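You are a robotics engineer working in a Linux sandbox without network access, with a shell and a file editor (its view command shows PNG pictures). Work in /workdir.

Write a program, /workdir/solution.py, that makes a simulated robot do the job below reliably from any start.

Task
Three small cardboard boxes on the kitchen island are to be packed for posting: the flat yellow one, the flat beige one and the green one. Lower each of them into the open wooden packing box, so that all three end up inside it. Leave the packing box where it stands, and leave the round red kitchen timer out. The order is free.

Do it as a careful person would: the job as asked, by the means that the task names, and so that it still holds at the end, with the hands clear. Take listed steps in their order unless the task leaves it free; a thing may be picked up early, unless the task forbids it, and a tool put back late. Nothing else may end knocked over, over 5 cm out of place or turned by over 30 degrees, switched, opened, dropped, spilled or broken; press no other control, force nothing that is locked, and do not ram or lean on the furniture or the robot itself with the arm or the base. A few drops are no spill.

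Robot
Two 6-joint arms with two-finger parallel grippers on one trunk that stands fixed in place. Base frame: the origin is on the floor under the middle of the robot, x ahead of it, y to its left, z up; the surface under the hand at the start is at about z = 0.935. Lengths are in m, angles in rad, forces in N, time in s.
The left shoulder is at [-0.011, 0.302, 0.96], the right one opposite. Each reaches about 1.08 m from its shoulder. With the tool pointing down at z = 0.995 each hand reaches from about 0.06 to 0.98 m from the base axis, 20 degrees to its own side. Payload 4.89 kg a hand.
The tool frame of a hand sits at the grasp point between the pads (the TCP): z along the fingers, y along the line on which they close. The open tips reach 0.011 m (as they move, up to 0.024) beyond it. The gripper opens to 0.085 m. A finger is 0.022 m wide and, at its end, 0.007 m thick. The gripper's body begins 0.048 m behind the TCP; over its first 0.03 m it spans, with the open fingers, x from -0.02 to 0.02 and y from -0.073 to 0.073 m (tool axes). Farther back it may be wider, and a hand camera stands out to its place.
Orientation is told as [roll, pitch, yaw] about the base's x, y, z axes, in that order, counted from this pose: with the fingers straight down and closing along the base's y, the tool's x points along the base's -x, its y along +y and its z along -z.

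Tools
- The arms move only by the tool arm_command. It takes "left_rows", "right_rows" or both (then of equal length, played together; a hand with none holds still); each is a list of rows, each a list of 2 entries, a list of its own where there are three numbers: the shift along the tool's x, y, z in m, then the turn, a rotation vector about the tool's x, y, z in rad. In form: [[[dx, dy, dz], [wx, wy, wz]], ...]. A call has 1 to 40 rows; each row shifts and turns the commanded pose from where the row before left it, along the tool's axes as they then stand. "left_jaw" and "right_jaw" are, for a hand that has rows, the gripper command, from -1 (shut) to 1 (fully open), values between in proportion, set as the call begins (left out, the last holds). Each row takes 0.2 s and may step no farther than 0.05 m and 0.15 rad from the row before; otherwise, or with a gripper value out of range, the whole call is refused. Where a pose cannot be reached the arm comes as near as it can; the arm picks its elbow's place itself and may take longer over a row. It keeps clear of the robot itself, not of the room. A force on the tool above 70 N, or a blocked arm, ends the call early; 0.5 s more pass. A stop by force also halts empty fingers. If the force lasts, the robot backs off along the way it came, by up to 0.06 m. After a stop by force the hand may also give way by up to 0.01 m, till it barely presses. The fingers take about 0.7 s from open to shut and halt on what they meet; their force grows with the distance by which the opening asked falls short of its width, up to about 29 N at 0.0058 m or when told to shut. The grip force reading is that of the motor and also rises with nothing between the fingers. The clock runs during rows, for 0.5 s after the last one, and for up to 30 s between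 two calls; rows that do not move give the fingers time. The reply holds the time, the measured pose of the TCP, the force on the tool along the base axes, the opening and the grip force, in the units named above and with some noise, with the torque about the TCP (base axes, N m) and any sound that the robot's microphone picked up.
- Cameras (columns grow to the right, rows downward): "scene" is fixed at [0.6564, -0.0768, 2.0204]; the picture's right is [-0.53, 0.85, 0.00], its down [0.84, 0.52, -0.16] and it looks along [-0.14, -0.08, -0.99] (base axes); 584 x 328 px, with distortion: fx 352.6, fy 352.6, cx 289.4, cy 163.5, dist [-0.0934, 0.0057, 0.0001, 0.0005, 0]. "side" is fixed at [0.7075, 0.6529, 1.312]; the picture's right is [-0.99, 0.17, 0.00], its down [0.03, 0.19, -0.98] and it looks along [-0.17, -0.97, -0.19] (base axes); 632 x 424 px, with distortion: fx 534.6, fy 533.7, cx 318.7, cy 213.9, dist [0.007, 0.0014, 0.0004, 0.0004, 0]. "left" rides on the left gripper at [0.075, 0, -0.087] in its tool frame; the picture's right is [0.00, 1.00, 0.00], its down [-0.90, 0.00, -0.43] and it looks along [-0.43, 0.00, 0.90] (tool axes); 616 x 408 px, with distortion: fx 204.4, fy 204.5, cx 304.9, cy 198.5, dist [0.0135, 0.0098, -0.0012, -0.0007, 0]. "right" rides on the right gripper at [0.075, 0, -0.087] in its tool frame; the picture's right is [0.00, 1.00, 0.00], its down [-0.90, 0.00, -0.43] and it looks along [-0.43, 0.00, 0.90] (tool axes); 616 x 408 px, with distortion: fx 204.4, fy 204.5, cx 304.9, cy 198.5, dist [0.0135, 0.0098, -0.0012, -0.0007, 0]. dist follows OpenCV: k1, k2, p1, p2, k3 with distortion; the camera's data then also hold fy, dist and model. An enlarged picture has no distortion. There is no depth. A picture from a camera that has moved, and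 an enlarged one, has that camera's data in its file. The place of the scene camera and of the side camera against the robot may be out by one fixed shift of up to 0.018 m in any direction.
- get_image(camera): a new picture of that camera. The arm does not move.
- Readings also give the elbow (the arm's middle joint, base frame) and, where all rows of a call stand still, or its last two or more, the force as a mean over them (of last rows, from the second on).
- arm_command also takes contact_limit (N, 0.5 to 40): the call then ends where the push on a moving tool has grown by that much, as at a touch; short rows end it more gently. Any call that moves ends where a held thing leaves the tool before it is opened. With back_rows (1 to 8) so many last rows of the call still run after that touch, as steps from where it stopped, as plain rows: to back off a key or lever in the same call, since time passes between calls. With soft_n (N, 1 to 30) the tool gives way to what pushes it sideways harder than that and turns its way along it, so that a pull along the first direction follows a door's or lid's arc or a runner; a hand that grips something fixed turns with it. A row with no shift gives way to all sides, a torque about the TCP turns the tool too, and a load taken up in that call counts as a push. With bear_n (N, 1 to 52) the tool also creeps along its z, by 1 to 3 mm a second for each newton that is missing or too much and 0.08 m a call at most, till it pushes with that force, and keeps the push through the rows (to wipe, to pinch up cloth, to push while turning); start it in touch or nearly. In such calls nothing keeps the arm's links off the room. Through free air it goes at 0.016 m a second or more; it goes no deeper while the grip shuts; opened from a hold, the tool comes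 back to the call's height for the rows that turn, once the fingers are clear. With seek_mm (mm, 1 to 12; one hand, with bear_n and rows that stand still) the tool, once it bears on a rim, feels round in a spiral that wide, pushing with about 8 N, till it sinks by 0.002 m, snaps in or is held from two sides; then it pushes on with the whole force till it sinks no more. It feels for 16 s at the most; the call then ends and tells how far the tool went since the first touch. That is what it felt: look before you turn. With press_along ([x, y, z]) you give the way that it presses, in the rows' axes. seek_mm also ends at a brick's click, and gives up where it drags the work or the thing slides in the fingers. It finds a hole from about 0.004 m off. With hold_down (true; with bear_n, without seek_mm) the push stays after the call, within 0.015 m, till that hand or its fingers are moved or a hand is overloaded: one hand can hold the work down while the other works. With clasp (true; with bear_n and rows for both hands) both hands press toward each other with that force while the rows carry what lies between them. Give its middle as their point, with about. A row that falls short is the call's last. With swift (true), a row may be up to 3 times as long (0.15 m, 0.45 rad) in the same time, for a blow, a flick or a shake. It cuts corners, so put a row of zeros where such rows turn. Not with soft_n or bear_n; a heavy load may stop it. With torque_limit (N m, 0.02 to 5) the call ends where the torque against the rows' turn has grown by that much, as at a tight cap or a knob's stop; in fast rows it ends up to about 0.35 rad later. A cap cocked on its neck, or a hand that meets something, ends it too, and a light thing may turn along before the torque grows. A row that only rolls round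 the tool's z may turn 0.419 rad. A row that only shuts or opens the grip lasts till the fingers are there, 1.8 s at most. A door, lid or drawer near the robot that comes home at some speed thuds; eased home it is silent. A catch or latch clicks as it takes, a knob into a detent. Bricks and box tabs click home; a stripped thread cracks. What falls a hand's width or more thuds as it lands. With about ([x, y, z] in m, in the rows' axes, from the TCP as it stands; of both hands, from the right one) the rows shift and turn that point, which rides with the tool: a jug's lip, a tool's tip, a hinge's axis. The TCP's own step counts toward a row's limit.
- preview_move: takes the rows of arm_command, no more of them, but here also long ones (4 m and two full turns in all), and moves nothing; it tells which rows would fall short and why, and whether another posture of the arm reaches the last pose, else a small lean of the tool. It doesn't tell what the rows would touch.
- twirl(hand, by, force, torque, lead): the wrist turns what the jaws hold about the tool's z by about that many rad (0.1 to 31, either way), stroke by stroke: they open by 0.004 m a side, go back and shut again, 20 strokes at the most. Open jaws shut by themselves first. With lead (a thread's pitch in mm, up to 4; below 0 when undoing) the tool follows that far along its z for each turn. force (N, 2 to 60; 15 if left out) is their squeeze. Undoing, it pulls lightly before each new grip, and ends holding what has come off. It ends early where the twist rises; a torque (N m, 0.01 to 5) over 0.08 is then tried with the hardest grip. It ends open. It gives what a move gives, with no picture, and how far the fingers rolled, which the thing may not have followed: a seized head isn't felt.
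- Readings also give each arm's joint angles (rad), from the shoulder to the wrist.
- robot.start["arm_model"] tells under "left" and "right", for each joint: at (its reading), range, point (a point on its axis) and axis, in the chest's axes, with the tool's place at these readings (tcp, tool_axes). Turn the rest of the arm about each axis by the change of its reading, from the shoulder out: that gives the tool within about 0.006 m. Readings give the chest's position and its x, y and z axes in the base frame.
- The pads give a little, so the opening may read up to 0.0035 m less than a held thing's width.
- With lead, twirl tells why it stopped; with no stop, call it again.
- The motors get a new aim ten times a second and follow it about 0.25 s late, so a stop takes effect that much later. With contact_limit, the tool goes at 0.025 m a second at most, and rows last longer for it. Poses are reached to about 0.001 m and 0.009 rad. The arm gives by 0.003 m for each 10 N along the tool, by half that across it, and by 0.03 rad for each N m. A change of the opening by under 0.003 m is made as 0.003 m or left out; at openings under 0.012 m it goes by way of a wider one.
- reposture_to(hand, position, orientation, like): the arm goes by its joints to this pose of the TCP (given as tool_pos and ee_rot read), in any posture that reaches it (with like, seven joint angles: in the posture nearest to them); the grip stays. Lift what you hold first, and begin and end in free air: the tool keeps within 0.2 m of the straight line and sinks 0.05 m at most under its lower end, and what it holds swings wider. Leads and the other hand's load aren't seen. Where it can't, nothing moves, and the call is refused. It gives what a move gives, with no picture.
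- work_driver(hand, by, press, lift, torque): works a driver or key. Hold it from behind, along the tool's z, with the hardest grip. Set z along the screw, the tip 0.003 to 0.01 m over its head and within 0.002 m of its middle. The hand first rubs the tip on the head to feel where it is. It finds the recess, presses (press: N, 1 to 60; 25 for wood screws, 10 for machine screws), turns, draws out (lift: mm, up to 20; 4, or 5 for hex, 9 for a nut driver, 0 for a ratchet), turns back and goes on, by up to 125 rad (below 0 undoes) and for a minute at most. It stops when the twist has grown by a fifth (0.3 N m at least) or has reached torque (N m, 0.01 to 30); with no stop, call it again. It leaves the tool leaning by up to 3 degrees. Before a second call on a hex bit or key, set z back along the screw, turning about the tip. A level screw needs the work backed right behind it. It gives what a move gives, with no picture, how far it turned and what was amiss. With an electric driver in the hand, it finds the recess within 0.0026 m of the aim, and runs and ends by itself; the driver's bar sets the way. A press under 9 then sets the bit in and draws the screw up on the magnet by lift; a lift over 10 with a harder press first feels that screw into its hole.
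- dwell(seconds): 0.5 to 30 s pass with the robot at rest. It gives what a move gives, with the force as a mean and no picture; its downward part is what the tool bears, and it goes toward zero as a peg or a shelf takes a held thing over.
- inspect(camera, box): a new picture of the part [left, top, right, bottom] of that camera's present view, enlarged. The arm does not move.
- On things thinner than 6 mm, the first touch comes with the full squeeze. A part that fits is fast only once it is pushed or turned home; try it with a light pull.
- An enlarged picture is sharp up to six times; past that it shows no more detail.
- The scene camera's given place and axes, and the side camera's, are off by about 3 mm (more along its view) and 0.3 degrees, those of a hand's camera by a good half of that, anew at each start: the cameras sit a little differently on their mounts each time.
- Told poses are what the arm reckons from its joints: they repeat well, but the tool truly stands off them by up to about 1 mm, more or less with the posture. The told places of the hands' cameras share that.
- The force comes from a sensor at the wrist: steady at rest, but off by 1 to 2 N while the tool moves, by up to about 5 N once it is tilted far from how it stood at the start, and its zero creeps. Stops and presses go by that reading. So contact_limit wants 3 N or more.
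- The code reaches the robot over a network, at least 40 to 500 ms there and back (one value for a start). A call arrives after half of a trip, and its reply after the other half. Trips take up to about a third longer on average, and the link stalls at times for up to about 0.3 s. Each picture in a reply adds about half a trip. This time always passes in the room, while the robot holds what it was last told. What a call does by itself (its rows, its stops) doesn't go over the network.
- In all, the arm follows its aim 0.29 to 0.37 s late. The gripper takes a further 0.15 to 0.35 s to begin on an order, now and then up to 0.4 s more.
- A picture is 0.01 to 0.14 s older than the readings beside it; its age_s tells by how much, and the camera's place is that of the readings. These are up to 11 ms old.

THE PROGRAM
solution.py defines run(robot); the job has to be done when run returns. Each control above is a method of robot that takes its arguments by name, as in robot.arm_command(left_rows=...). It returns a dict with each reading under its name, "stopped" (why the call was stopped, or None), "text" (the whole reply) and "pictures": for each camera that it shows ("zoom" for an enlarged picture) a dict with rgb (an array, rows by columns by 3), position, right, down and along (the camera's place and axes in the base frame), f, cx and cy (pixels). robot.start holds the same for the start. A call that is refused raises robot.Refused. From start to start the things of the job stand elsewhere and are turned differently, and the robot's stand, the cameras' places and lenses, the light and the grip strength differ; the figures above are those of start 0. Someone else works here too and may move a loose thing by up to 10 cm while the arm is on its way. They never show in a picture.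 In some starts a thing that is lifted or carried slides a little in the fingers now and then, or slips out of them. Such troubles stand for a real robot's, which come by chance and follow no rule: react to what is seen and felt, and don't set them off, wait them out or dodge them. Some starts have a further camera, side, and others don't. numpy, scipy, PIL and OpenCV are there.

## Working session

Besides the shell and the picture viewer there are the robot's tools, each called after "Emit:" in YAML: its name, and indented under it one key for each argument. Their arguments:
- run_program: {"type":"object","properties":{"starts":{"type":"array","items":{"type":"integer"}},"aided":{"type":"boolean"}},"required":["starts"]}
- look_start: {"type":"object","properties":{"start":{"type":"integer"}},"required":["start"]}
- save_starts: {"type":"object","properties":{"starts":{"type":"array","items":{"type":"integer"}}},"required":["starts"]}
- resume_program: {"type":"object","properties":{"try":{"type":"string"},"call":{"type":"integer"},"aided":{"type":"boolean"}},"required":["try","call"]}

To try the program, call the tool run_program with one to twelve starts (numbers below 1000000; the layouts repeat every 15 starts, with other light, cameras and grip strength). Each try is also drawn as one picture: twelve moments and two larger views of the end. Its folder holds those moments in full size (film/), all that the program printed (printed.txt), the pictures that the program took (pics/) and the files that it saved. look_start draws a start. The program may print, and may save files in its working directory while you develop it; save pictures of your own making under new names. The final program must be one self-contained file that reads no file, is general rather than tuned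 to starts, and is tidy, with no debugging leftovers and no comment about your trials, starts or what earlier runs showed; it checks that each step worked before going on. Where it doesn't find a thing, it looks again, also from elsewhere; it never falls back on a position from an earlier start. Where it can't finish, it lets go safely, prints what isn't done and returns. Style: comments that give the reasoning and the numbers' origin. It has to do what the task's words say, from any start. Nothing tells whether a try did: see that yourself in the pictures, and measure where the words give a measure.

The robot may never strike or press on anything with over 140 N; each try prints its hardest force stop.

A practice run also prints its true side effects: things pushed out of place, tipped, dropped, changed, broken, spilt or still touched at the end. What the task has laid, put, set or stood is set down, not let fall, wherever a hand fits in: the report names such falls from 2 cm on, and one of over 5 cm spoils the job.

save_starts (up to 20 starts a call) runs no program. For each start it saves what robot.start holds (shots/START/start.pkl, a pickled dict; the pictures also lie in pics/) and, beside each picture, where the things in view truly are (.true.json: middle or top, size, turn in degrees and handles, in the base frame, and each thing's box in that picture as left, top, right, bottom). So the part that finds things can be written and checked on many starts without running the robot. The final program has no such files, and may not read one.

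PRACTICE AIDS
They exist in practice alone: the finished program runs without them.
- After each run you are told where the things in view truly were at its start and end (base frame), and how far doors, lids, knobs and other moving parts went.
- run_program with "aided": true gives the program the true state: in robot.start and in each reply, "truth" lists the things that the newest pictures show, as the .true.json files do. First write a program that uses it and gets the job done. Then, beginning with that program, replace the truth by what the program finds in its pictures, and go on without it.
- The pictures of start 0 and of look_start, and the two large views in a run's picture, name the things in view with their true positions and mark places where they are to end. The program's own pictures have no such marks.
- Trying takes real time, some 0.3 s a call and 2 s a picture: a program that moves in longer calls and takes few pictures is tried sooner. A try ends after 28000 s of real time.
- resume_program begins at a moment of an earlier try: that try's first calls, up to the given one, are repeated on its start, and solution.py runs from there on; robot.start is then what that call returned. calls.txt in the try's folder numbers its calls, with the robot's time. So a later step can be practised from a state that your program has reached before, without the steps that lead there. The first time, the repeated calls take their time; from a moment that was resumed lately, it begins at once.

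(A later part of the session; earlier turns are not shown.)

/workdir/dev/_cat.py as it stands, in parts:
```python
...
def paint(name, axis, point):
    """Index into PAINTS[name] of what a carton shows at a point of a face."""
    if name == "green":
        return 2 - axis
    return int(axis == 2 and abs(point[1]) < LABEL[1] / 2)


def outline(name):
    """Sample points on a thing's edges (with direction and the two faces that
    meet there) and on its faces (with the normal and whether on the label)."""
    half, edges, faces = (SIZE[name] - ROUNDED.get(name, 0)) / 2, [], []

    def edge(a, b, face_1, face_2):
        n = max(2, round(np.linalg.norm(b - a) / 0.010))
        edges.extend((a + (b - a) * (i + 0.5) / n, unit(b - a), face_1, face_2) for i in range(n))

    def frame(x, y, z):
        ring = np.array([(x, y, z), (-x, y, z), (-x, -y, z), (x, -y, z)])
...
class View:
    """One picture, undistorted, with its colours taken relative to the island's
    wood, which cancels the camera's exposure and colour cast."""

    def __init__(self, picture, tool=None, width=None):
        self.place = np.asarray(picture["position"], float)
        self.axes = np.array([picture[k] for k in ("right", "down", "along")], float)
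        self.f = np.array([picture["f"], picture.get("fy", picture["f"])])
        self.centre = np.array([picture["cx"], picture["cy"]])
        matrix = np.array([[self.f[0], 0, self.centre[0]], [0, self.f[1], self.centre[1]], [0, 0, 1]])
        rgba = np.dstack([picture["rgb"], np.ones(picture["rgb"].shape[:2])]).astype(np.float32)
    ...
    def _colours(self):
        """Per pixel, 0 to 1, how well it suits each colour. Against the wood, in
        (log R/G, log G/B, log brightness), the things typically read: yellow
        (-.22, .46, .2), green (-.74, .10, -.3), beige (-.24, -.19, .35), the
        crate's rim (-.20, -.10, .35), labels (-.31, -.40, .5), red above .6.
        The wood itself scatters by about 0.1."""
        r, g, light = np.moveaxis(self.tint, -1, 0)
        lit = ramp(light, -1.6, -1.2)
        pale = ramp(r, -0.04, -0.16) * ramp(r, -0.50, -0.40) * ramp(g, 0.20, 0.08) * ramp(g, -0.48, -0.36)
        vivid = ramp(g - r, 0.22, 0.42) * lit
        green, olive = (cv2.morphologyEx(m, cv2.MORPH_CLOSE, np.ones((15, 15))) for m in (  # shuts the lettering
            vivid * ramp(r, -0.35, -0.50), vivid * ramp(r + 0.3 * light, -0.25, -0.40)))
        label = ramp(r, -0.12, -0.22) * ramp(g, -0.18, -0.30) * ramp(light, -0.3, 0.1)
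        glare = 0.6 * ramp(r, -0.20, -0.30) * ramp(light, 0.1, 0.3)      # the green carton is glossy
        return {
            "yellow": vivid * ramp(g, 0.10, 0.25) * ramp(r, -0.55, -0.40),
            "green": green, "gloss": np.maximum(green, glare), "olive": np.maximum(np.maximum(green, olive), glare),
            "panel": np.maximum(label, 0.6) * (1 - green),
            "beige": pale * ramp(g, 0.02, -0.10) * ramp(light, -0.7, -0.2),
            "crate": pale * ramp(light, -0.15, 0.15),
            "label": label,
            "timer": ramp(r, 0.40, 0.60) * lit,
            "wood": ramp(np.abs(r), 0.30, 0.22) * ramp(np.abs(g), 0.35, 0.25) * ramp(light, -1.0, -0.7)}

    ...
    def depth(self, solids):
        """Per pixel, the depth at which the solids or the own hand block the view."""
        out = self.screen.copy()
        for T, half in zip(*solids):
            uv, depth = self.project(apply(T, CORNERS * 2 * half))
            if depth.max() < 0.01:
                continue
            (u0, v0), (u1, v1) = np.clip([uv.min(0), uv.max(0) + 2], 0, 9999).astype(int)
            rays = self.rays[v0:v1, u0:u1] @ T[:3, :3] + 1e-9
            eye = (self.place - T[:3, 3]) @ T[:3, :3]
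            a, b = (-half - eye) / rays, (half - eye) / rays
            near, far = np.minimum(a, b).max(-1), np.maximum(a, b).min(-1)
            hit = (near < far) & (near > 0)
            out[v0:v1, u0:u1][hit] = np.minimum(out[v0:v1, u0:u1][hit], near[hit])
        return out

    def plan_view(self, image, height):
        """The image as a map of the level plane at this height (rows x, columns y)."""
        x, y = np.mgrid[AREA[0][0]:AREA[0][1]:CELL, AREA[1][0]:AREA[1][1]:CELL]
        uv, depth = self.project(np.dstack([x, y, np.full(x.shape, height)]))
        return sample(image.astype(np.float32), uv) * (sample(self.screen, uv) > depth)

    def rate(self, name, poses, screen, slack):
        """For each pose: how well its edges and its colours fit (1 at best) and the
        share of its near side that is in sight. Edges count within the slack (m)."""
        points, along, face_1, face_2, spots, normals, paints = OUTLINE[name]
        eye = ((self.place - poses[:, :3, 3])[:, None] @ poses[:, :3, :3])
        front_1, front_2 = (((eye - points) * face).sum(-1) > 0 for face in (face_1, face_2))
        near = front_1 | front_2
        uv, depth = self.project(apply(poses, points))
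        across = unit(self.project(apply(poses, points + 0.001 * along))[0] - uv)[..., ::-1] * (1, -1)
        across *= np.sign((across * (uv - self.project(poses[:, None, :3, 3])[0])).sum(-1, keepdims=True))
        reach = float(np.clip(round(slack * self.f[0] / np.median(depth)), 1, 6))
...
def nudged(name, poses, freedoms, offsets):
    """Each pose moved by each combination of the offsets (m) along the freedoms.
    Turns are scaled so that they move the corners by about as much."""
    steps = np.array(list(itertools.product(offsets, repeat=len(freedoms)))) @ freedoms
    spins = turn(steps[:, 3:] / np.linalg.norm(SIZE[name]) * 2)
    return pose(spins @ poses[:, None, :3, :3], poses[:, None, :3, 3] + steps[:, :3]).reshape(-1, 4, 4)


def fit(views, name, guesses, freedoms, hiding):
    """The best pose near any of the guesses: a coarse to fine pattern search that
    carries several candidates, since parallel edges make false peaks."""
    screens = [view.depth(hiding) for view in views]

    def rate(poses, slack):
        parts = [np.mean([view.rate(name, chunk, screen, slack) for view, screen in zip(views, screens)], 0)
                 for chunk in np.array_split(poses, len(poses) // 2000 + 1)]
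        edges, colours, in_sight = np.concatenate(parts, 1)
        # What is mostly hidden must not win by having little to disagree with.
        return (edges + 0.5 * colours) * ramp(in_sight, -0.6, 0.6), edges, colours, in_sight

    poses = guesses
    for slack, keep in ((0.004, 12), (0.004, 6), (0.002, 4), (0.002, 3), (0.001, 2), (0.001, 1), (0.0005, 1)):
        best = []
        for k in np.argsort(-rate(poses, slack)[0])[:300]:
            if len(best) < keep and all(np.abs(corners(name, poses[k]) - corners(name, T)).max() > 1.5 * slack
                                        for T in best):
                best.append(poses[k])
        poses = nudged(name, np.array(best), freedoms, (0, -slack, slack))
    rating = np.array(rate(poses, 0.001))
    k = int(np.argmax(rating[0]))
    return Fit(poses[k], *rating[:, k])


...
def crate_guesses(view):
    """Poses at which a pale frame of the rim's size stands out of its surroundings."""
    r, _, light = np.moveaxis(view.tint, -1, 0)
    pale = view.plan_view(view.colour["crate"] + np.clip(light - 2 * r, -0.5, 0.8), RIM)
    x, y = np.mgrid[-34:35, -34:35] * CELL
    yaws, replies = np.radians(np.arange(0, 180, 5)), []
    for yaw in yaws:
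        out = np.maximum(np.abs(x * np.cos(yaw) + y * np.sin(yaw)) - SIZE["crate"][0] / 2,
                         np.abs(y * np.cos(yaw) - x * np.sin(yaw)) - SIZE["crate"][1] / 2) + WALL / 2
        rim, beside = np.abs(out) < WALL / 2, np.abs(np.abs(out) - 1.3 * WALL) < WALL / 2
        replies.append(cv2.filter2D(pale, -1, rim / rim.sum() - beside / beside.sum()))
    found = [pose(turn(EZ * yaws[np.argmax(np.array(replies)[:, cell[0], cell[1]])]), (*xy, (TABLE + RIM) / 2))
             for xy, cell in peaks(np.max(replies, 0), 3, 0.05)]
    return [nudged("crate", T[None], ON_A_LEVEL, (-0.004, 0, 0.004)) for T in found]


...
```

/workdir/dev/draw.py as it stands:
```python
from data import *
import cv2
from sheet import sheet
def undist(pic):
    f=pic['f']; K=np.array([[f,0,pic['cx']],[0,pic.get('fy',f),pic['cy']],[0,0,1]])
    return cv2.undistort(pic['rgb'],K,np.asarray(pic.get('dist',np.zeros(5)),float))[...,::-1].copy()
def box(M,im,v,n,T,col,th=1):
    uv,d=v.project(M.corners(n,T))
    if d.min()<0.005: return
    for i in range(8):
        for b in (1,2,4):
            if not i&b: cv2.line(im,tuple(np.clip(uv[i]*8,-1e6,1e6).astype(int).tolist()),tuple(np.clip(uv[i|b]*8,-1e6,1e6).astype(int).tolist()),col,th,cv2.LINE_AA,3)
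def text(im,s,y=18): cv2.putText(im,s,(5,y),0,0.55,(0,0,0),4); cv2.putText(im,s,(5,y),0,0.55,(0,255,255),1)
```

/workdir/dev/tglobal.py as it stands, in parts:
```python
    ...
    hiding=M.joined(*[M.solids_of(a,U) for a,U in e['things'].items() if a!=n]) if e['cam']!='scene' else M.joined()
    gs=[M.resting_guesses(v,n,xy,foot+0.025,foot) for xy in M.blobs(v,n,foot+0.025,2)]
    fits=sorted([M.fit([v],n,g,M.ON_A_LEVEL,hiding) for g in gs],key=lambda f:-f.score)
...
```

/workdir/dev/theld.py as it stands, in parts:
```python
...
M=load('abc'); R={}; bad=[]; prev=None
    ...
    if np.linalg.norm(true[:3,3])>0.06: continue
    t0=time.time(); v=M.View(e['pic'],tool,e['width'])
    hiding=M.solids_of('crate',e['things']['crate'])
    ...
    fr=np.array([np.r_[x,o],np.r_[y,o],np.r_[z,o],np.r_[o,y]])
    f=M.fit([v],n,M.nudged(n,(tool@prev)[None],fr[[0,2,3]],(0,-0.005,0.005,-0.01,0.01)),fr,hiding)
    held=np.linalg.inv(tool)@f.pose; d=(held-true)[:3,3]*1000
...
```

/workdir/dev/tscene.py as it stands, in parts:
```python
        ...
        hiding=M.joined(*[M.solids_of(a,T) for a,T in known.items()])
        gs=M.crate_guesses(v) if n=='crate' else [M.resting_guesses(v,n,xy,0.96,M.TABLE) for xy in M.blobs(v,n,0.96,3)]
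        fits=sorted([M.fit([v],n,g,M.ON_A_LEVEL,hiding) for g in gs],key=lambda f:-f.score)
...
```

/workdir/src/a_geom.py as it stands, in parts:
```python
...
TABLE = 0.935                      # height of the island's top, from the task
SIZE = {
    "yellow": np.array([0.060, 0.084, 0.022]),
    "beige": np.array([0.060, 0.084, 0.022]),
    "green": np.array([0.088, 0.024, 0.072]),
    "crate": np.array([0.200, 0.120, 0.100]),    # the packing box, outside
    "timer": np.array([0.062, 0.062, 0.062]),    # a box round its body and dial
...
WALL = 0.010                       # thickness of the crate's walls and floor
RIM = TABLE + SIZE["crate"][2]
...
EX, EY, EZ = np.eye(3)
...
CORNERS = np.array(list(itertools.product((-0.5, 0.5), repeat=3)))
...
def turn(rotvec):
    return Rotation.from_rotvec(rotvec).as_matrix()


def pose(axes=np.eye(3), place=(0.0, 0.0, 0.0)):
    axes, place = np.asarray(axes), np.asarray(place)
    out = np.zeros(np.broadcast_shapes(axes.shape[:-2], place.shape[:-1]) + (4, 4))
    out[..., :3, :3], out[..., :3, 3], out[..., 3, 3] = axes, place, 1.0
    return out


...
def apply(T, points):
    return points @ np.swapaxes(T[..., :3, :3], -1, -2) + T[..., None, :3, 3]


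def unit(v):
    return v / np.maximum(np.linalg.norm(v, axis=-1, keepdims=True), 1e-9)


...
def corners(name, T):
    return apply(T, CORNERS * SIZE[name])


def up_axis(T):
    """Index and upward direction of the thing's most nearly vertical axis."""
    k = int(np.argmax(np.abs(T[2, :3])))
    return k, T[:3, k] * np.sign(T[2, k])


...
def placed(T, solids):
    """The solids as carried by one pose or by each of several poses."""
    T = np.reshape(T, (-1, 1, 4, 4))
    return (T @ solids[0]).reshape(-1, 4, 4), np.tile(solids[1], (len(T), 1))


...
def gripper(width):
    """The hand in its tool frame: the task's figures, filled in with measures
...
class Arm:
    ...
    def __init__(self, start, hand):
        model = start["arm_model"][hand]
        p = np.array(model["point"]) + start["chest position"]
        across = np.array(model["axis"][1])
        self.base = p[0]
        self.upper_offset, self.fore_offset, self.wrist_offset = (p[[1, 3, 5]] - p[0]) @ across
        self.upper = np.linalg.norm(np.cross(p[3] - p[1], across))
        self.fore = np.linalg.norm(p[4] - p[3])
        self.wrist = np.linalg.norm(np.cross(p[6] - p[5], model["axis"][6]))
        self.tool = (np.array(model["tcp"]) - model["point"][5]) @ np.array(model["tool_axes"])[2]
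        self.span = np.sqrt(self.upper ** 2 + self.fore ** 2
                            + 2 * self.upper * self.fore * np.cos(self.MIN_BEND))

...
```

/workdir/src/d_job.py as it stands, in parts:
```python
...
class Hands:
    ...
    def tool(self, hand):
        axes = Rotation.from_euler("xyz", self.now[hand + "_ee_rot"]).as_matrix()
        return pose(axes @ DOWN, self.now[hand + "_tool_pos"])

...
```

View /workdir/dev/m.png

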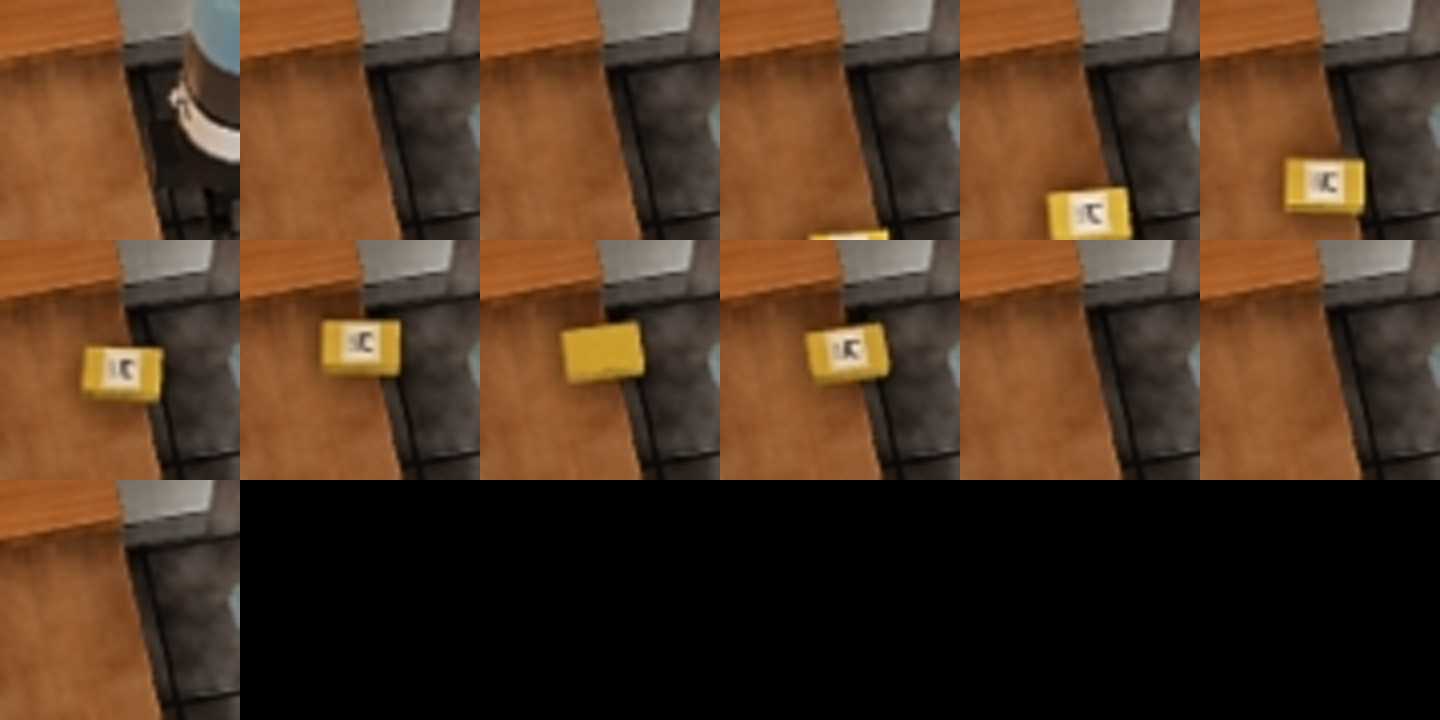

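```bash
cd /workdir; cat > src/b_see.py <<'E'


# ---------------------------------------------------------------------------
# Seeing: a thing is found by laying its outline over a picture and shifting it
# till its edges lie on contrast and its faces on the right colours.
# ---------------------------------------------------------------------------
LABEL = (0.053, 0.040)                  # the white label on a flat carton's front (+z)
ROUNDED = {"green": (0.005, 0.002, 0.002),      # rounded edges make these two
           "crate": (0.001, 0.001, 0.002)}      # look so much smaller than they are
PAINTS = {"yellow": ("yellow", "label"), "beige": ("beige", "label"),
          "green": ("lid", "flank", "panel"), "crate": ("crate",)}
AREA = ((0.28, 1.20), (-0.72, 0.66))    # x and y range that is searched: all an arm can get to
CELL = 0.004                            # grid of the search maps, about a scene-camera pixel


def ramp(value, zero, one):
    return np.clip((value - zero) / (one - zero), 0, 1)


def paint(name, axis, point):
    """Index into PAINTS[name] of what a carton shows at a point of a face."""
    if name == "green":
        return 2 - axis
    return int(axis == 2 and point[2] > 0 and abs(point[1]) < LABEL[1] / 2)


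def outline(name):
    """Sample points on a thing's edges (with direction and the two faces that
    meet there) and on its faces (with the normal and the paint)."""
    half, edges, faces = (SIZE[name] - ROUNDED.get(name, 0)) / 2, [], []

    def edge(a, b, face_1, face_2):
        n = max(2, round(np.linalg.norm(b - a) / 0.010))
        edges.extend((a + (b - a) * (i + 0.5) / n, unit(b - a), face_1, face_2) for i in range(n))

    def frame(x, y):
        ring = np.array([(x, y, half[2]), (-x, y, half[2]), (-x, -y, half[2]), (x, -y, half[2])])
        for a, b in zip(ring, np.roll(ring, 1, 0)):
            edge(a, b, EZ, EZ)

    for k, s, t in itertools.product(range(3), (-1, 1), (-1, 1)):
        along, first, second = np.roll(np.eye(3), -k, 0)
        middle = (s * first + t * second) * half
        edge(middle - along * half, middle + along * half, s * first, t * second)
    if name == "crate":
        inner = len(edges)
        frame(*(half[:2] - WALL))
        faces = [(p + np.sign(p) * (1 - np.abs(d)) * (WALL / 2, WALL / 2, 0), EZ, 0)
                 for p, d, _, _ in edges[inner:]]
    else:
        if "label" in PAINTS[name]:
            frame(LABEL[0] / 2, LABEL[1] / 2)
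        for k, s in itertools.product(range(3), (-1, 1)):
            grid = [np.linspace(-0.78, 0.78, 5) * h if h > 0.02 else [0.0] for h in half]
            grid[k] = [s * half[k]]
            faces += [(p, s * np.eye(3)[k], paint(name, k, p)) for p in itertools.product(*grid)]
    return [np.array(column) for column in (*zip(*edges), *zip(*faces))]


OUTLINE = {name: outline(name) for name in PAINTS}


def sample(image, uv):
    """The image at these places (column, row); zero outside it."""
    flat = uv.reshape(-1, uv.shape[-2], 2).astype(np.float32)
    return cv2.remap(image, flat, None, cv2.INTER_LINEAR).reshape(uv.shape[:-1] + image.shape[2:])


class View:
    """One picture, undistorted, with its colours taken relative to the island's
    wood, which cancels the camera's exposure and colour cast."""

    def __init__(self, picture, tool=None, width=None):
        self.place = np.array(picture["position"], float)
        self.axes = np.array([picture[k] for k in ("right", "down", "along")], float)
        self.f = np.array([picture["f"], picture.get("fy", picture["f"])])
        self.centre = np.array([picture["cx"], picture["cy"]])
        matrix = np.array([[self.f[0], 0, self.centre[0]], [0, self.f[1], self.centre[1]], [0, 0, 1]])
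        rgba = np.dstack([picture["rgb"], np.ones(picture["rgb"].shape[:2])]).astype(np.float32)
        rgba = cv2.undistort(rgba, matrix, np.asarray(picture.get("dist", np.zeros(5)), float))
        # Logarithms make shade a matter of the third channel alone; the added 8
        # keeps the grain of dark parts from turning into colour.
        red, green, blue = np.moveaxis(np.log(cv2.GaussianBlur(rgba[..., :3], (0, 0), 0.6) + 8), -1, 0)
        tint = np.dstack([red - green, green - blue, (red + green + blue) / 3])
        wood = (tint[..., 0] > 0.2) & (np.abs(tint[..., 1] - 0.6) < 0.35) & (tint[..., 2] > 3.8)
        self.tint = tint - (np.median(tint[wood], 0) if wood.any() else tint.mean((0, 1)))
        self.colour = self._colours()
        self._blurred = {}
        v, u = np.mgrid[:len(red), :len(red[0])]
        self.rays = (np.dstack([(u - self.centre[0]) / self.f[0], (v - self.centre[1]) / self.f[1],
                                np.ones(u.shape)]) @ self.axes).astype(np.float32)
        self.screen = np.where(rgba[..., 3] > 0.99, 9, 0).astype(np.float32)
        if tool is not None:
            # The linkage's box is mostly air, so it hides only what looks dark.
            parts = placed(tool, gripper(width))
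            dark = cv2.dilate((self.tint[..., 2] < -0.6).astype(np.uint8), np.ones((5, 5))) > 0
            self.screen = np.where(dark, self.depth([p[:7] for p in parts]), self.depth([p[:4] for p in parts]))

    def _colours(self):
        """Per pixel, 0 to 1, how well it suits each colour. Against the wood, in
        (log R/G, log G/B, log brightness), the things typically read: yellow
        (-.22, .46, .2), green (-.74, .10, -.3), beige (-.24, -.19, .35), the
        crate's rim (-.20, -.10, .35), labels (-.31, -.40, .5), red above .6.
        The wood itself scatters by about 0.1."""
        r, g, light = np.moveaxis(self.tint, -1, 0)
        lit = ramp(light, -1.6, -1.2)
        pale = ramp(r, -0.04, -0.16) * ramp(r, -0.50, -0.40) * ramp(g, 0.20, 0.08) * ramp(g, -0.48, -0.36)
        vivid = ramp(g - r, 0.22, 0.42) * lit
        label = ramp(r, -0.12, -0.22) * ramp(g, -0.18, -0.30) * ramp(light, -0.3, 0.1)
        # The green carton has lettering (closed over here) and glare on it, its
        # flanks turn olive in light off the wood, and its end panels are pale.
        green, olive = (cv2.morphologyEx(vivid * hue, cv2.MORPH_CLOSE, np.ones((15, 15)))
                        for hue in (ramp(r, -0.35, -0.50), ramp(r + 0.3 * light, -0.25, -0.40)))
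        lid = np.maximum(green, 0.6 * ramp(r, -0.20, -0.30) * ramp(light, 0.1, 0.3))
        return {
            "yellow": vivid * ramp(g, 0.10, 0.25) * ramp(r, -0.55, -0.40),
            "beige": pale * ramp(g, 0.02, -0.10) * ramp(light, -0.7, -0.2),
            "label": label,
            "green": green,
            "lid": lid,
            "flank": np.maximum(lid, olive),
            "panel": np.maximum(label, 0.6) * (1 - green),
            "crate": pale * ramp(light, -0.15, 0.15),
            "timer": ramp(r, 0.40, 0.60) * lit,
            "wood": ramp(np.abs(r), 0.30, 0.22) * ramp(np.abs(g), 0.35, 0.25) * ramp(light, -1.0, -0.7)}

    def project(self, points):
        p = (points - self.place) @ self.axes.T
        depth = np.maximum(p[..., 2], 1e-3)
        return p[..., :2] / depth[..., None] * self.f + self.centre, depth

    def slide(self, point, height):
        """The point moved along its line of sight to another height."""
        return self.place + (point - self.place) * (self.place[2] - height) / (self.place[2] - point[2])

    def depth(self, solids):
        """Per pixel, the depth at which the solids or the own hand block the view."""
        out = self.screen.copy()
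        for T, half in zip(*solids):
            uv, depth = self.project(apply(T, CORNERS * 2 * half))
            if depth.max() < 0.01:
                continue
            (u0, v0), (u1, v1) = np.clip([uv.min(0), uv.max(0) + 2], 0, 9999).astype(int)
            rays = self.rays[v0:v1, u0:u1] @ T[:3, :3] + 1e-9
            eye = (self.place - T[:3, 3]) @ T[:3, :3]
            a, b = (-half - eye) / rays, (half - eye) / rays
            near, far = np.minimum(a, b).max(-1), np.maximum(a, b).min(-1)
            hit = (near < far) & (near > 0)
            out[v0:v1, u0:u1][hit] = np.minimum(out[v0:v1, u0:u1][hit], near[hit])
        return out

    def plan_view(self, image, height):
        """The image as a map of the level plane at this height (rows x, columns y)."""
        x, y = np.mgrid[AREA[0][0]:AREA[0][1]:CELL, AREA[1][0]:AREA[1][1]:CELL]
        uv, depth = self.project(np.dstack([x, y, np.full(x.shape, height)]))
        return sample(image.astype(np.float32), uv) * (sample(self.screen, uv) > depth)

    def rate(self, name, poses, screen, slack):
        """For each pose: how well its edges and its colours fit (1 at best) and the
        share of its near side that is in sight. Edges count within the slack (m)."""
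        points, along, face_1, face_2, spots, normals, paints = OUTLINE[name]
        eye = (self.place - poses[:, :3, 3])[:, None] @ poses[:, :3, :3]
        front_1, front_2 = (((eye - points) * face).sum(-1) > 0 for face in (face_1, face_2))
        near = front_1 | front_2
        uv, depth = self.project(apply(poses, points))
        outward = unit(self.project(apply(poses, points + 0.001 * along))[0] - uv)[..., ::-1] * (1, -1)
        outward *= np.sign((outward * (uv - self.project(poses[:, None, :3, 3])[0])).sum(-1, keepdims=True))
        reach = float(np.clip(round(slack * self.f[0] / np.median(depth)), 1, 6))
        if reach not in self._blurred:
            # Colour counts more than brightness: shadows have edges too.
            self._blurred[reach] = cv2.GaussianBlur(self.tint * np.float32((3, 2, 1)), (0, 0), 0.5 * reach)
        sides = [uv + s * reach * outward for s in (-1, 1)]
        contrast = np.linalg.norm(np.subtract(*[sample(self._blurred[reach], s) for s in sides]), axis=-1)
        seen = near & (np.minimum(*[sample(screen, s) for s in sides]) > depth - 0.006)
        edges = (seen * contrast / (contrast + 0.3)).sum(1) / (seen.sum(1) + 3)

        # A carton's colour has to fill its outline, and to end there.
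        contour = seen & (front_1 != front_2) & (name != "crate")
        spill = (contour * sample(self.colour[name], uv + (reach + 2) * outward)).sum(1) / (contour.sum(1) + 1)
        facing = np.maximum((unit(eye - spots) * normals).sum(-1), 0)
        uv, depth = self.project(apply(poses, spots))
        facing *= sample(screen, uv) > depth - 0.006
        match = np.choose(paints, [sample(self.colour[key], uv) for key in PAINTS[name]])
        colours = (facing * match).sum(1) / (facing.sum(1) + 1) - spill
        return edges, colours, seen.sum(1) / np.maximum(near.sum(1), 1)


@dataclass
class Fit:
    pose: np.ndarray
    score: float
    edges: float
    colours: float
    in_sight: float


ON_A_LEVEL = np.eye(6)[[0, 1, 5]]       # freedoms (shift, turn) of a thing that rests on a level


def nudged(name, poses, freedoms, offsets):
    """Each pose moved by each combination of the offsets (m) along the freedoms.
    Turns are scaled so that they move the corners by about as much."""
    poses = np.reshape(poses, (-1, 1, 4, 4))
    steps = np.array(list(itertools.product(offsets, repeat=len(freedoms)))) @ freedoms
    spins = turn(steps[:, 3:] / np.linalg.norm(SIZE[name]) * 2)
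    return pose(spins @ poses[..., :3, :3], poses[..., :3, 3] + steps[:, :3]).reshape(-1, 4, 4)


def fit(views, name, guesses, freedoms, hiding, anchor=None):
    """The best pose near any of the guesses: a coarse to fine pattern search that
    carries several candidates, since parallel edges make false peaks."""
    screens = [view.depth(hiding) for view in views]

    def rate(poses, slack):
        parts = [np.mean([view.rate(name, chunk, screen, slack) for view, screen in zip(views, screens)], 0)
                 for chunk in np.array_split(poses, len(poses) // 2000 + 1)]
        edges, colours, in_sight = np.concatenate(parts, 1)
        # What is mostly hidden must not win by having little to disagree with.
        score = (edges + 0.5 * colours) * ramp(in_sight, -0.6, 0.6)
        if anchor is not None:
            # A true shift of 0.01 m gains some 0.25; a look-alike pose gains 0.05.
            score -= 8 * np.linalg.norm(corners(name, poses) - corners(name, anchor), axis=-1).max(-1)
        return score, edges, colours, in_sight

    poses = guesses
    for slack, keep in ((0.004, 12), (0.004, 6), (0.002, 4), (0.002, 3), (0.001, 2), (0.001, 1), (0.0005, 1)):
        best = []
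        for k in np.argsort(-rate(poses, slack)[0])[:300]:
            if len(best) < keep and all(distance(name, poses[k], T) > 1.5 * slack for T in best):
                best.append(poses[k])
        poses = nudged(name, best, freedoms, (0, -slack, slack))
    rating = np.array(rate(poses, 0.001))
    k = int(np.argmax(rating[0]))
    return Fit(poses[k], *rating[:, k])


def peaks(image, count, floor):
    """Places (x, y) and grid cells of a plan view's highest local maxima."""
    cells = np.argwhere((image == ndimage.maximum_filter(image, 11)) & (image > floor))
    cells = cells[np.argsort(-image[tuple(cells.T)])[:count]]
    return [(np.array([AREA[0][0], AREA[1][0]]) + CELL * cell, tuple(cell)) for cell in cells]


def crate_guesses(view):
    """Poses at which a pale frame of the rim's size stands out of its surroundings."""
    r, _, light = np.moveaxis(view.tint, -1, 0)
    pale = view.plan_view(view.colour["crate"] + np.clip(light - 2 * r, -0.5, 0.8), RIM)
    x, y = np.mgrid[-34:35, -34:35] * CELL
    yaws, replies = np.radians(np.arange(0, 180, 5)), []
    for yaw in yaws:
        out = np.maximum(np.abs(x * np.cos(yaw) + y * np.sin(yaw)) - SIZE["crate"][0] / 2,
                         np.abs(y * np.cos(yaw) - x * np.sin(yaw)) - SIZE["crate"][1] / 2) + WALL / 2
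        rim, beside = np.abs(out) < WALL / 2, np.abs(np.abs(out) - 1.3 * WALL) < WALL / 2
        replies.append(cv2.filter2D(pale, -1, rim / rim.sum() - beside / beside.sum()))
    found = [pose(turn(EZ * yaws[np.argmax(np.array(replies)[:, cell[0], cell[1]])]), (*xy, (TABLE + RIM) / 2))
             for xy, cell in peaks(np.max(replies, 0), 3, 0.05)]
    return [nudged("crate", T, ON_A_LEVEL, (-0.004, 0, 0.004)) for T in found]


def patches(view, name, height, count=3, floor=0.08):
    """Points, on the plane at this height, of carton-sized patches of a thing's colour."""
    patch, label = (view.plan_view(view.colour[key], height) for key in (name, "label"))
    if name == "beige":
        patch += 1.5 * label
    elif name == "yellow":
        patch += label * (cv2.blur(patch, (15, 15)) > 0.1)
    patch = cv2.GaussianBlur(patch, (0, 0), 0.018 / CELL) - cv2.GaussianBlur(patch, (0, 0), 0.045 / CELL)
    if name == "beige":
        # Pale things abound off the island; this one lies amid wood.
        patch *= ramp(cv2.GaussianBlur(view.plan_view(view.colour["wood"], height), (0, 0), 0.05 / CELL), 0.1, 0.4)
    return [np.r_[xy, height] for xy, _ in peaks(patch, count, floor)]


def resting_guesses(view, name, point, floor):
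    """A carton on a floor, on each of its faces and at all yaws, round a line of sight."""
    faces = [np.roll(np.eye(3), k, 0) for k in range(3)] + [turn(np.pi * EX)] * ("label" in PAINTS[name])
    return np.concatenate([
        nudged(name, pose(turn(np.radians(np.arange(0, 180, 10))[:, None] * EZ) @ axes,
                          view.slide(point, floor + np.abs(axes[2]) @ SIZE[name] / 2)),
               ON_A_LEVEL[:2], np.arange(-0.015, 0.0151, 0.006)) for axes in faces])
E
python3 - <<'E'
s=open('/workdir/src/a_geom.py').read()
s=s.replace('''def up_axis(T):''','''def top(name, T):
    return corners(name, T)[:, 2].max()


def foot(name, T):
    return corners(name, T)[:, 2].min()


def distance(name, a, b):
    """How far a thing's corners lie from their places in the other pose."""
    return np.linalg.norm(corners(name, a)[:, None] - corners(name, b), axis=-1).min(1).max()


def up_axis(T):''')
open('/workdir/src/a_geom.py','w').write(s)
E
cd dev; sed -i 's/M.resting_guesses(v,n,xy,0.96,M.TABLE) for xy in M.blobs(v,n,0.96,3)/M.resting_guesses(v,n,p,M.TABLE) for p in M.patches(v,n,0.96)/' tscene.py; sed -i 's/M.resting_guesses(v,n,xy,foot+0.025,foot) for xy in M.blobs(v,n,foot+0.025,2)/M.resting_guesses(v,n,p,foot) for p in M.patches(v,n,0.96)/' tglobal.py
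python3 - <<'E'
s=open('/workdir/dev/theld.py').read()
s=s.replace("fr,hiding)","fr,hiding,tool@prev)").replace("    t0=time.time();","    if M.foot(n,e['things'][n])<1.0 and np.linalg.norm((e['things'][n]-e['things']['crate'])[:2,3])<0.08: continue\n    t0=time.time();")
open('/workdir/dev/theld.py','w').write(s)
E
python3 theld.py; python3 tglobal.py look
```

```text
beige 008_start2 17 [-2. -1.  5.] t0/0 e0.61 c0.71 s0.93
beige 008_start3 15 [-1. -4. -1.] t10/0 e0.54 c0.82 s0.95
beige 008_start3 16 [-1. -4. -1.] t11/1 e0.50 c0.84 s0.95
beige 008_start3 17 [-2. -4. -1.] t2/10 e0.50 c0.79 s0.95
beige 008_start3 18 [-1. -4. -0.] t0/9 e0.53 c0.75 s0.95
beige 008_start7 15 [ 1. -0.  1.] t5/0 e0.62 c0.85 s0.77
beige 008_start7 16 [ 0. -1.  2.] t8/2 e0.61 c0.95 s0.86
yellow 49 dx dy dz dtilt edges colours sight t
[[-3.22 -3.66 -3.5  -0.97  0.66  0.8   0.84  0.13]
 [-1.84 -2.5  -1.12 -0.68  0.67  0.89  0.91  0.14]
 [-0.52 -1.23  1.    0.11  0.71  0.93  0.93  0.15]
 [ 1.01  1.44  3.42  0.59  0.73  0.95  0.95  0.16]
 [ 2.14  2.98  3.7   1.22  0.74  0.96  0.98  0.19]]
beige 58 dx dy dz dtilt edges colours sight t
[[-4.12 -4.27 -2.91 -8.66  0.5   0.65  0.39  0.12]
 [-3.55 -2.97 -1.56 -0.58  0.56  0.73  0.78  0.13]
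 [-1.   -0.67  1.45  0.45  0.6   0.83  0.93  0.15]
 [ 0.79  0.65  3.72  1.29  0.63  0.91  0.95  0.16]
 [ 2.38  2.62  5.   10.08  0.65  0.95  0.96  0.17]]
green 58 dx dy dz dtilt edges colours sight t
[[-3.27 -2.74 -2.01 -2.65  0.56  0.63  0.75  0.12]
 [-2.01 -2.22 -1.16 -0.88  0.6   0.68  0.83  0.12]
 [-0.15 -0.84  0.5   0.36  0.64  0.78  0.89  0.14]
 [ 2.01  1.63  1.43  1.48  0.74  0.91  0.95  0.15]
 [ 2.9   3.07  3.1   1.72  0.77  0.95  1.    0.17]]
('look green', 'in') 008_start4 35 5mm -2d True e0.66 c0.76 s1.00
('look yellow', 'out') 008_start6 5 4mm -0d True e0.70 c0.96 s1.00
('look yellow', 'out') 008_start6 6 4mm -0d True e0.67 c0.95 s1.00
('look green', 'in') 009_start14 35 5mm -1d True e0.64 c0.79 s0.78
('look yellow', 'out') 36 mm deg edges colours sight t
[[0.25 0.   0.53 0.85 1.   0.15]
 [0.89 0.   0.63 0.91 1.   0.16]
 [1.96 0.3  0.68 0.95 1.   0.17]
 [3.17 0.71 0.7  0.96 1.   0.18]
 [4.27 0.89 0.72 0.96 1.   0.29]]
('look yellow', 'in') 14 mm deg edges colours sight t
[[0.82 0.03 0.66 0.72 0.68 0.15]
 [1.   0.03 0.67 0.79 0.69 0.15]
 [1.93 0.19 0.68 0.88 0.71 0.18]
 [3.32 0.43 0.72 0.92 0.77 0.28]
 [3.64 1.03 0.72 0.92 1.   0.32]]
('look beige', 'out') 42 mm deg edges colours sight t
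[[0.26 0.   0.43 0.7  0.75 0.15]
 [0.98 0.06 0.51 0.87 0.93 0.34]
 [1.98 0.34 0.57 0.94 1.   0.4 ]
 [3.44 0.66 0.61 0.96 1.   0.45]
 [3.74 0.97 0.64 0.96 1.   0.47]]
('look beige', 'in') 14 mm deg edges colours sight t
[[0.34 0.17 0.52 0.68 0.7  0.34]
 [0.43 0.24 0.56 0.79 0.71 0.35]
 [2.07 0.47 0.6  0.85 0.78 0.4 ]
 [2.86 0.71 0.64 0.95 0.97 0.43]
 [3.69 0.86 0.74 0.96 1.   0.44]]
('look green', 'out') 45 mm deg edges colours sight t
[[0.45 0.   0.63 0.68 1.   0.13]
 [1.35 0.04 0.64 0.77 1.   0.13]
 [2.44 0.44 0.68 0.82 1.   0.14]
 [3.45 1.01 0.72 0.89 1.   0.17]
 [3.85 1.6  0.74 0.94 1.   0.23]]
('look green', 'in') 14 mm deg edges colours sight t
[[0.6  0.01 0.61 0.67 0.61 0.12]
 [1.47 0.03 0.63 0.76 0.63 0.13]
 [2.92 0.49 0.68 0.79 0.78 0.14]
 [4.35 1.47 0.71 0.81 0.96 0.15]
 [4.69 1.52 0.71 0.82 1.   0.21]]
```

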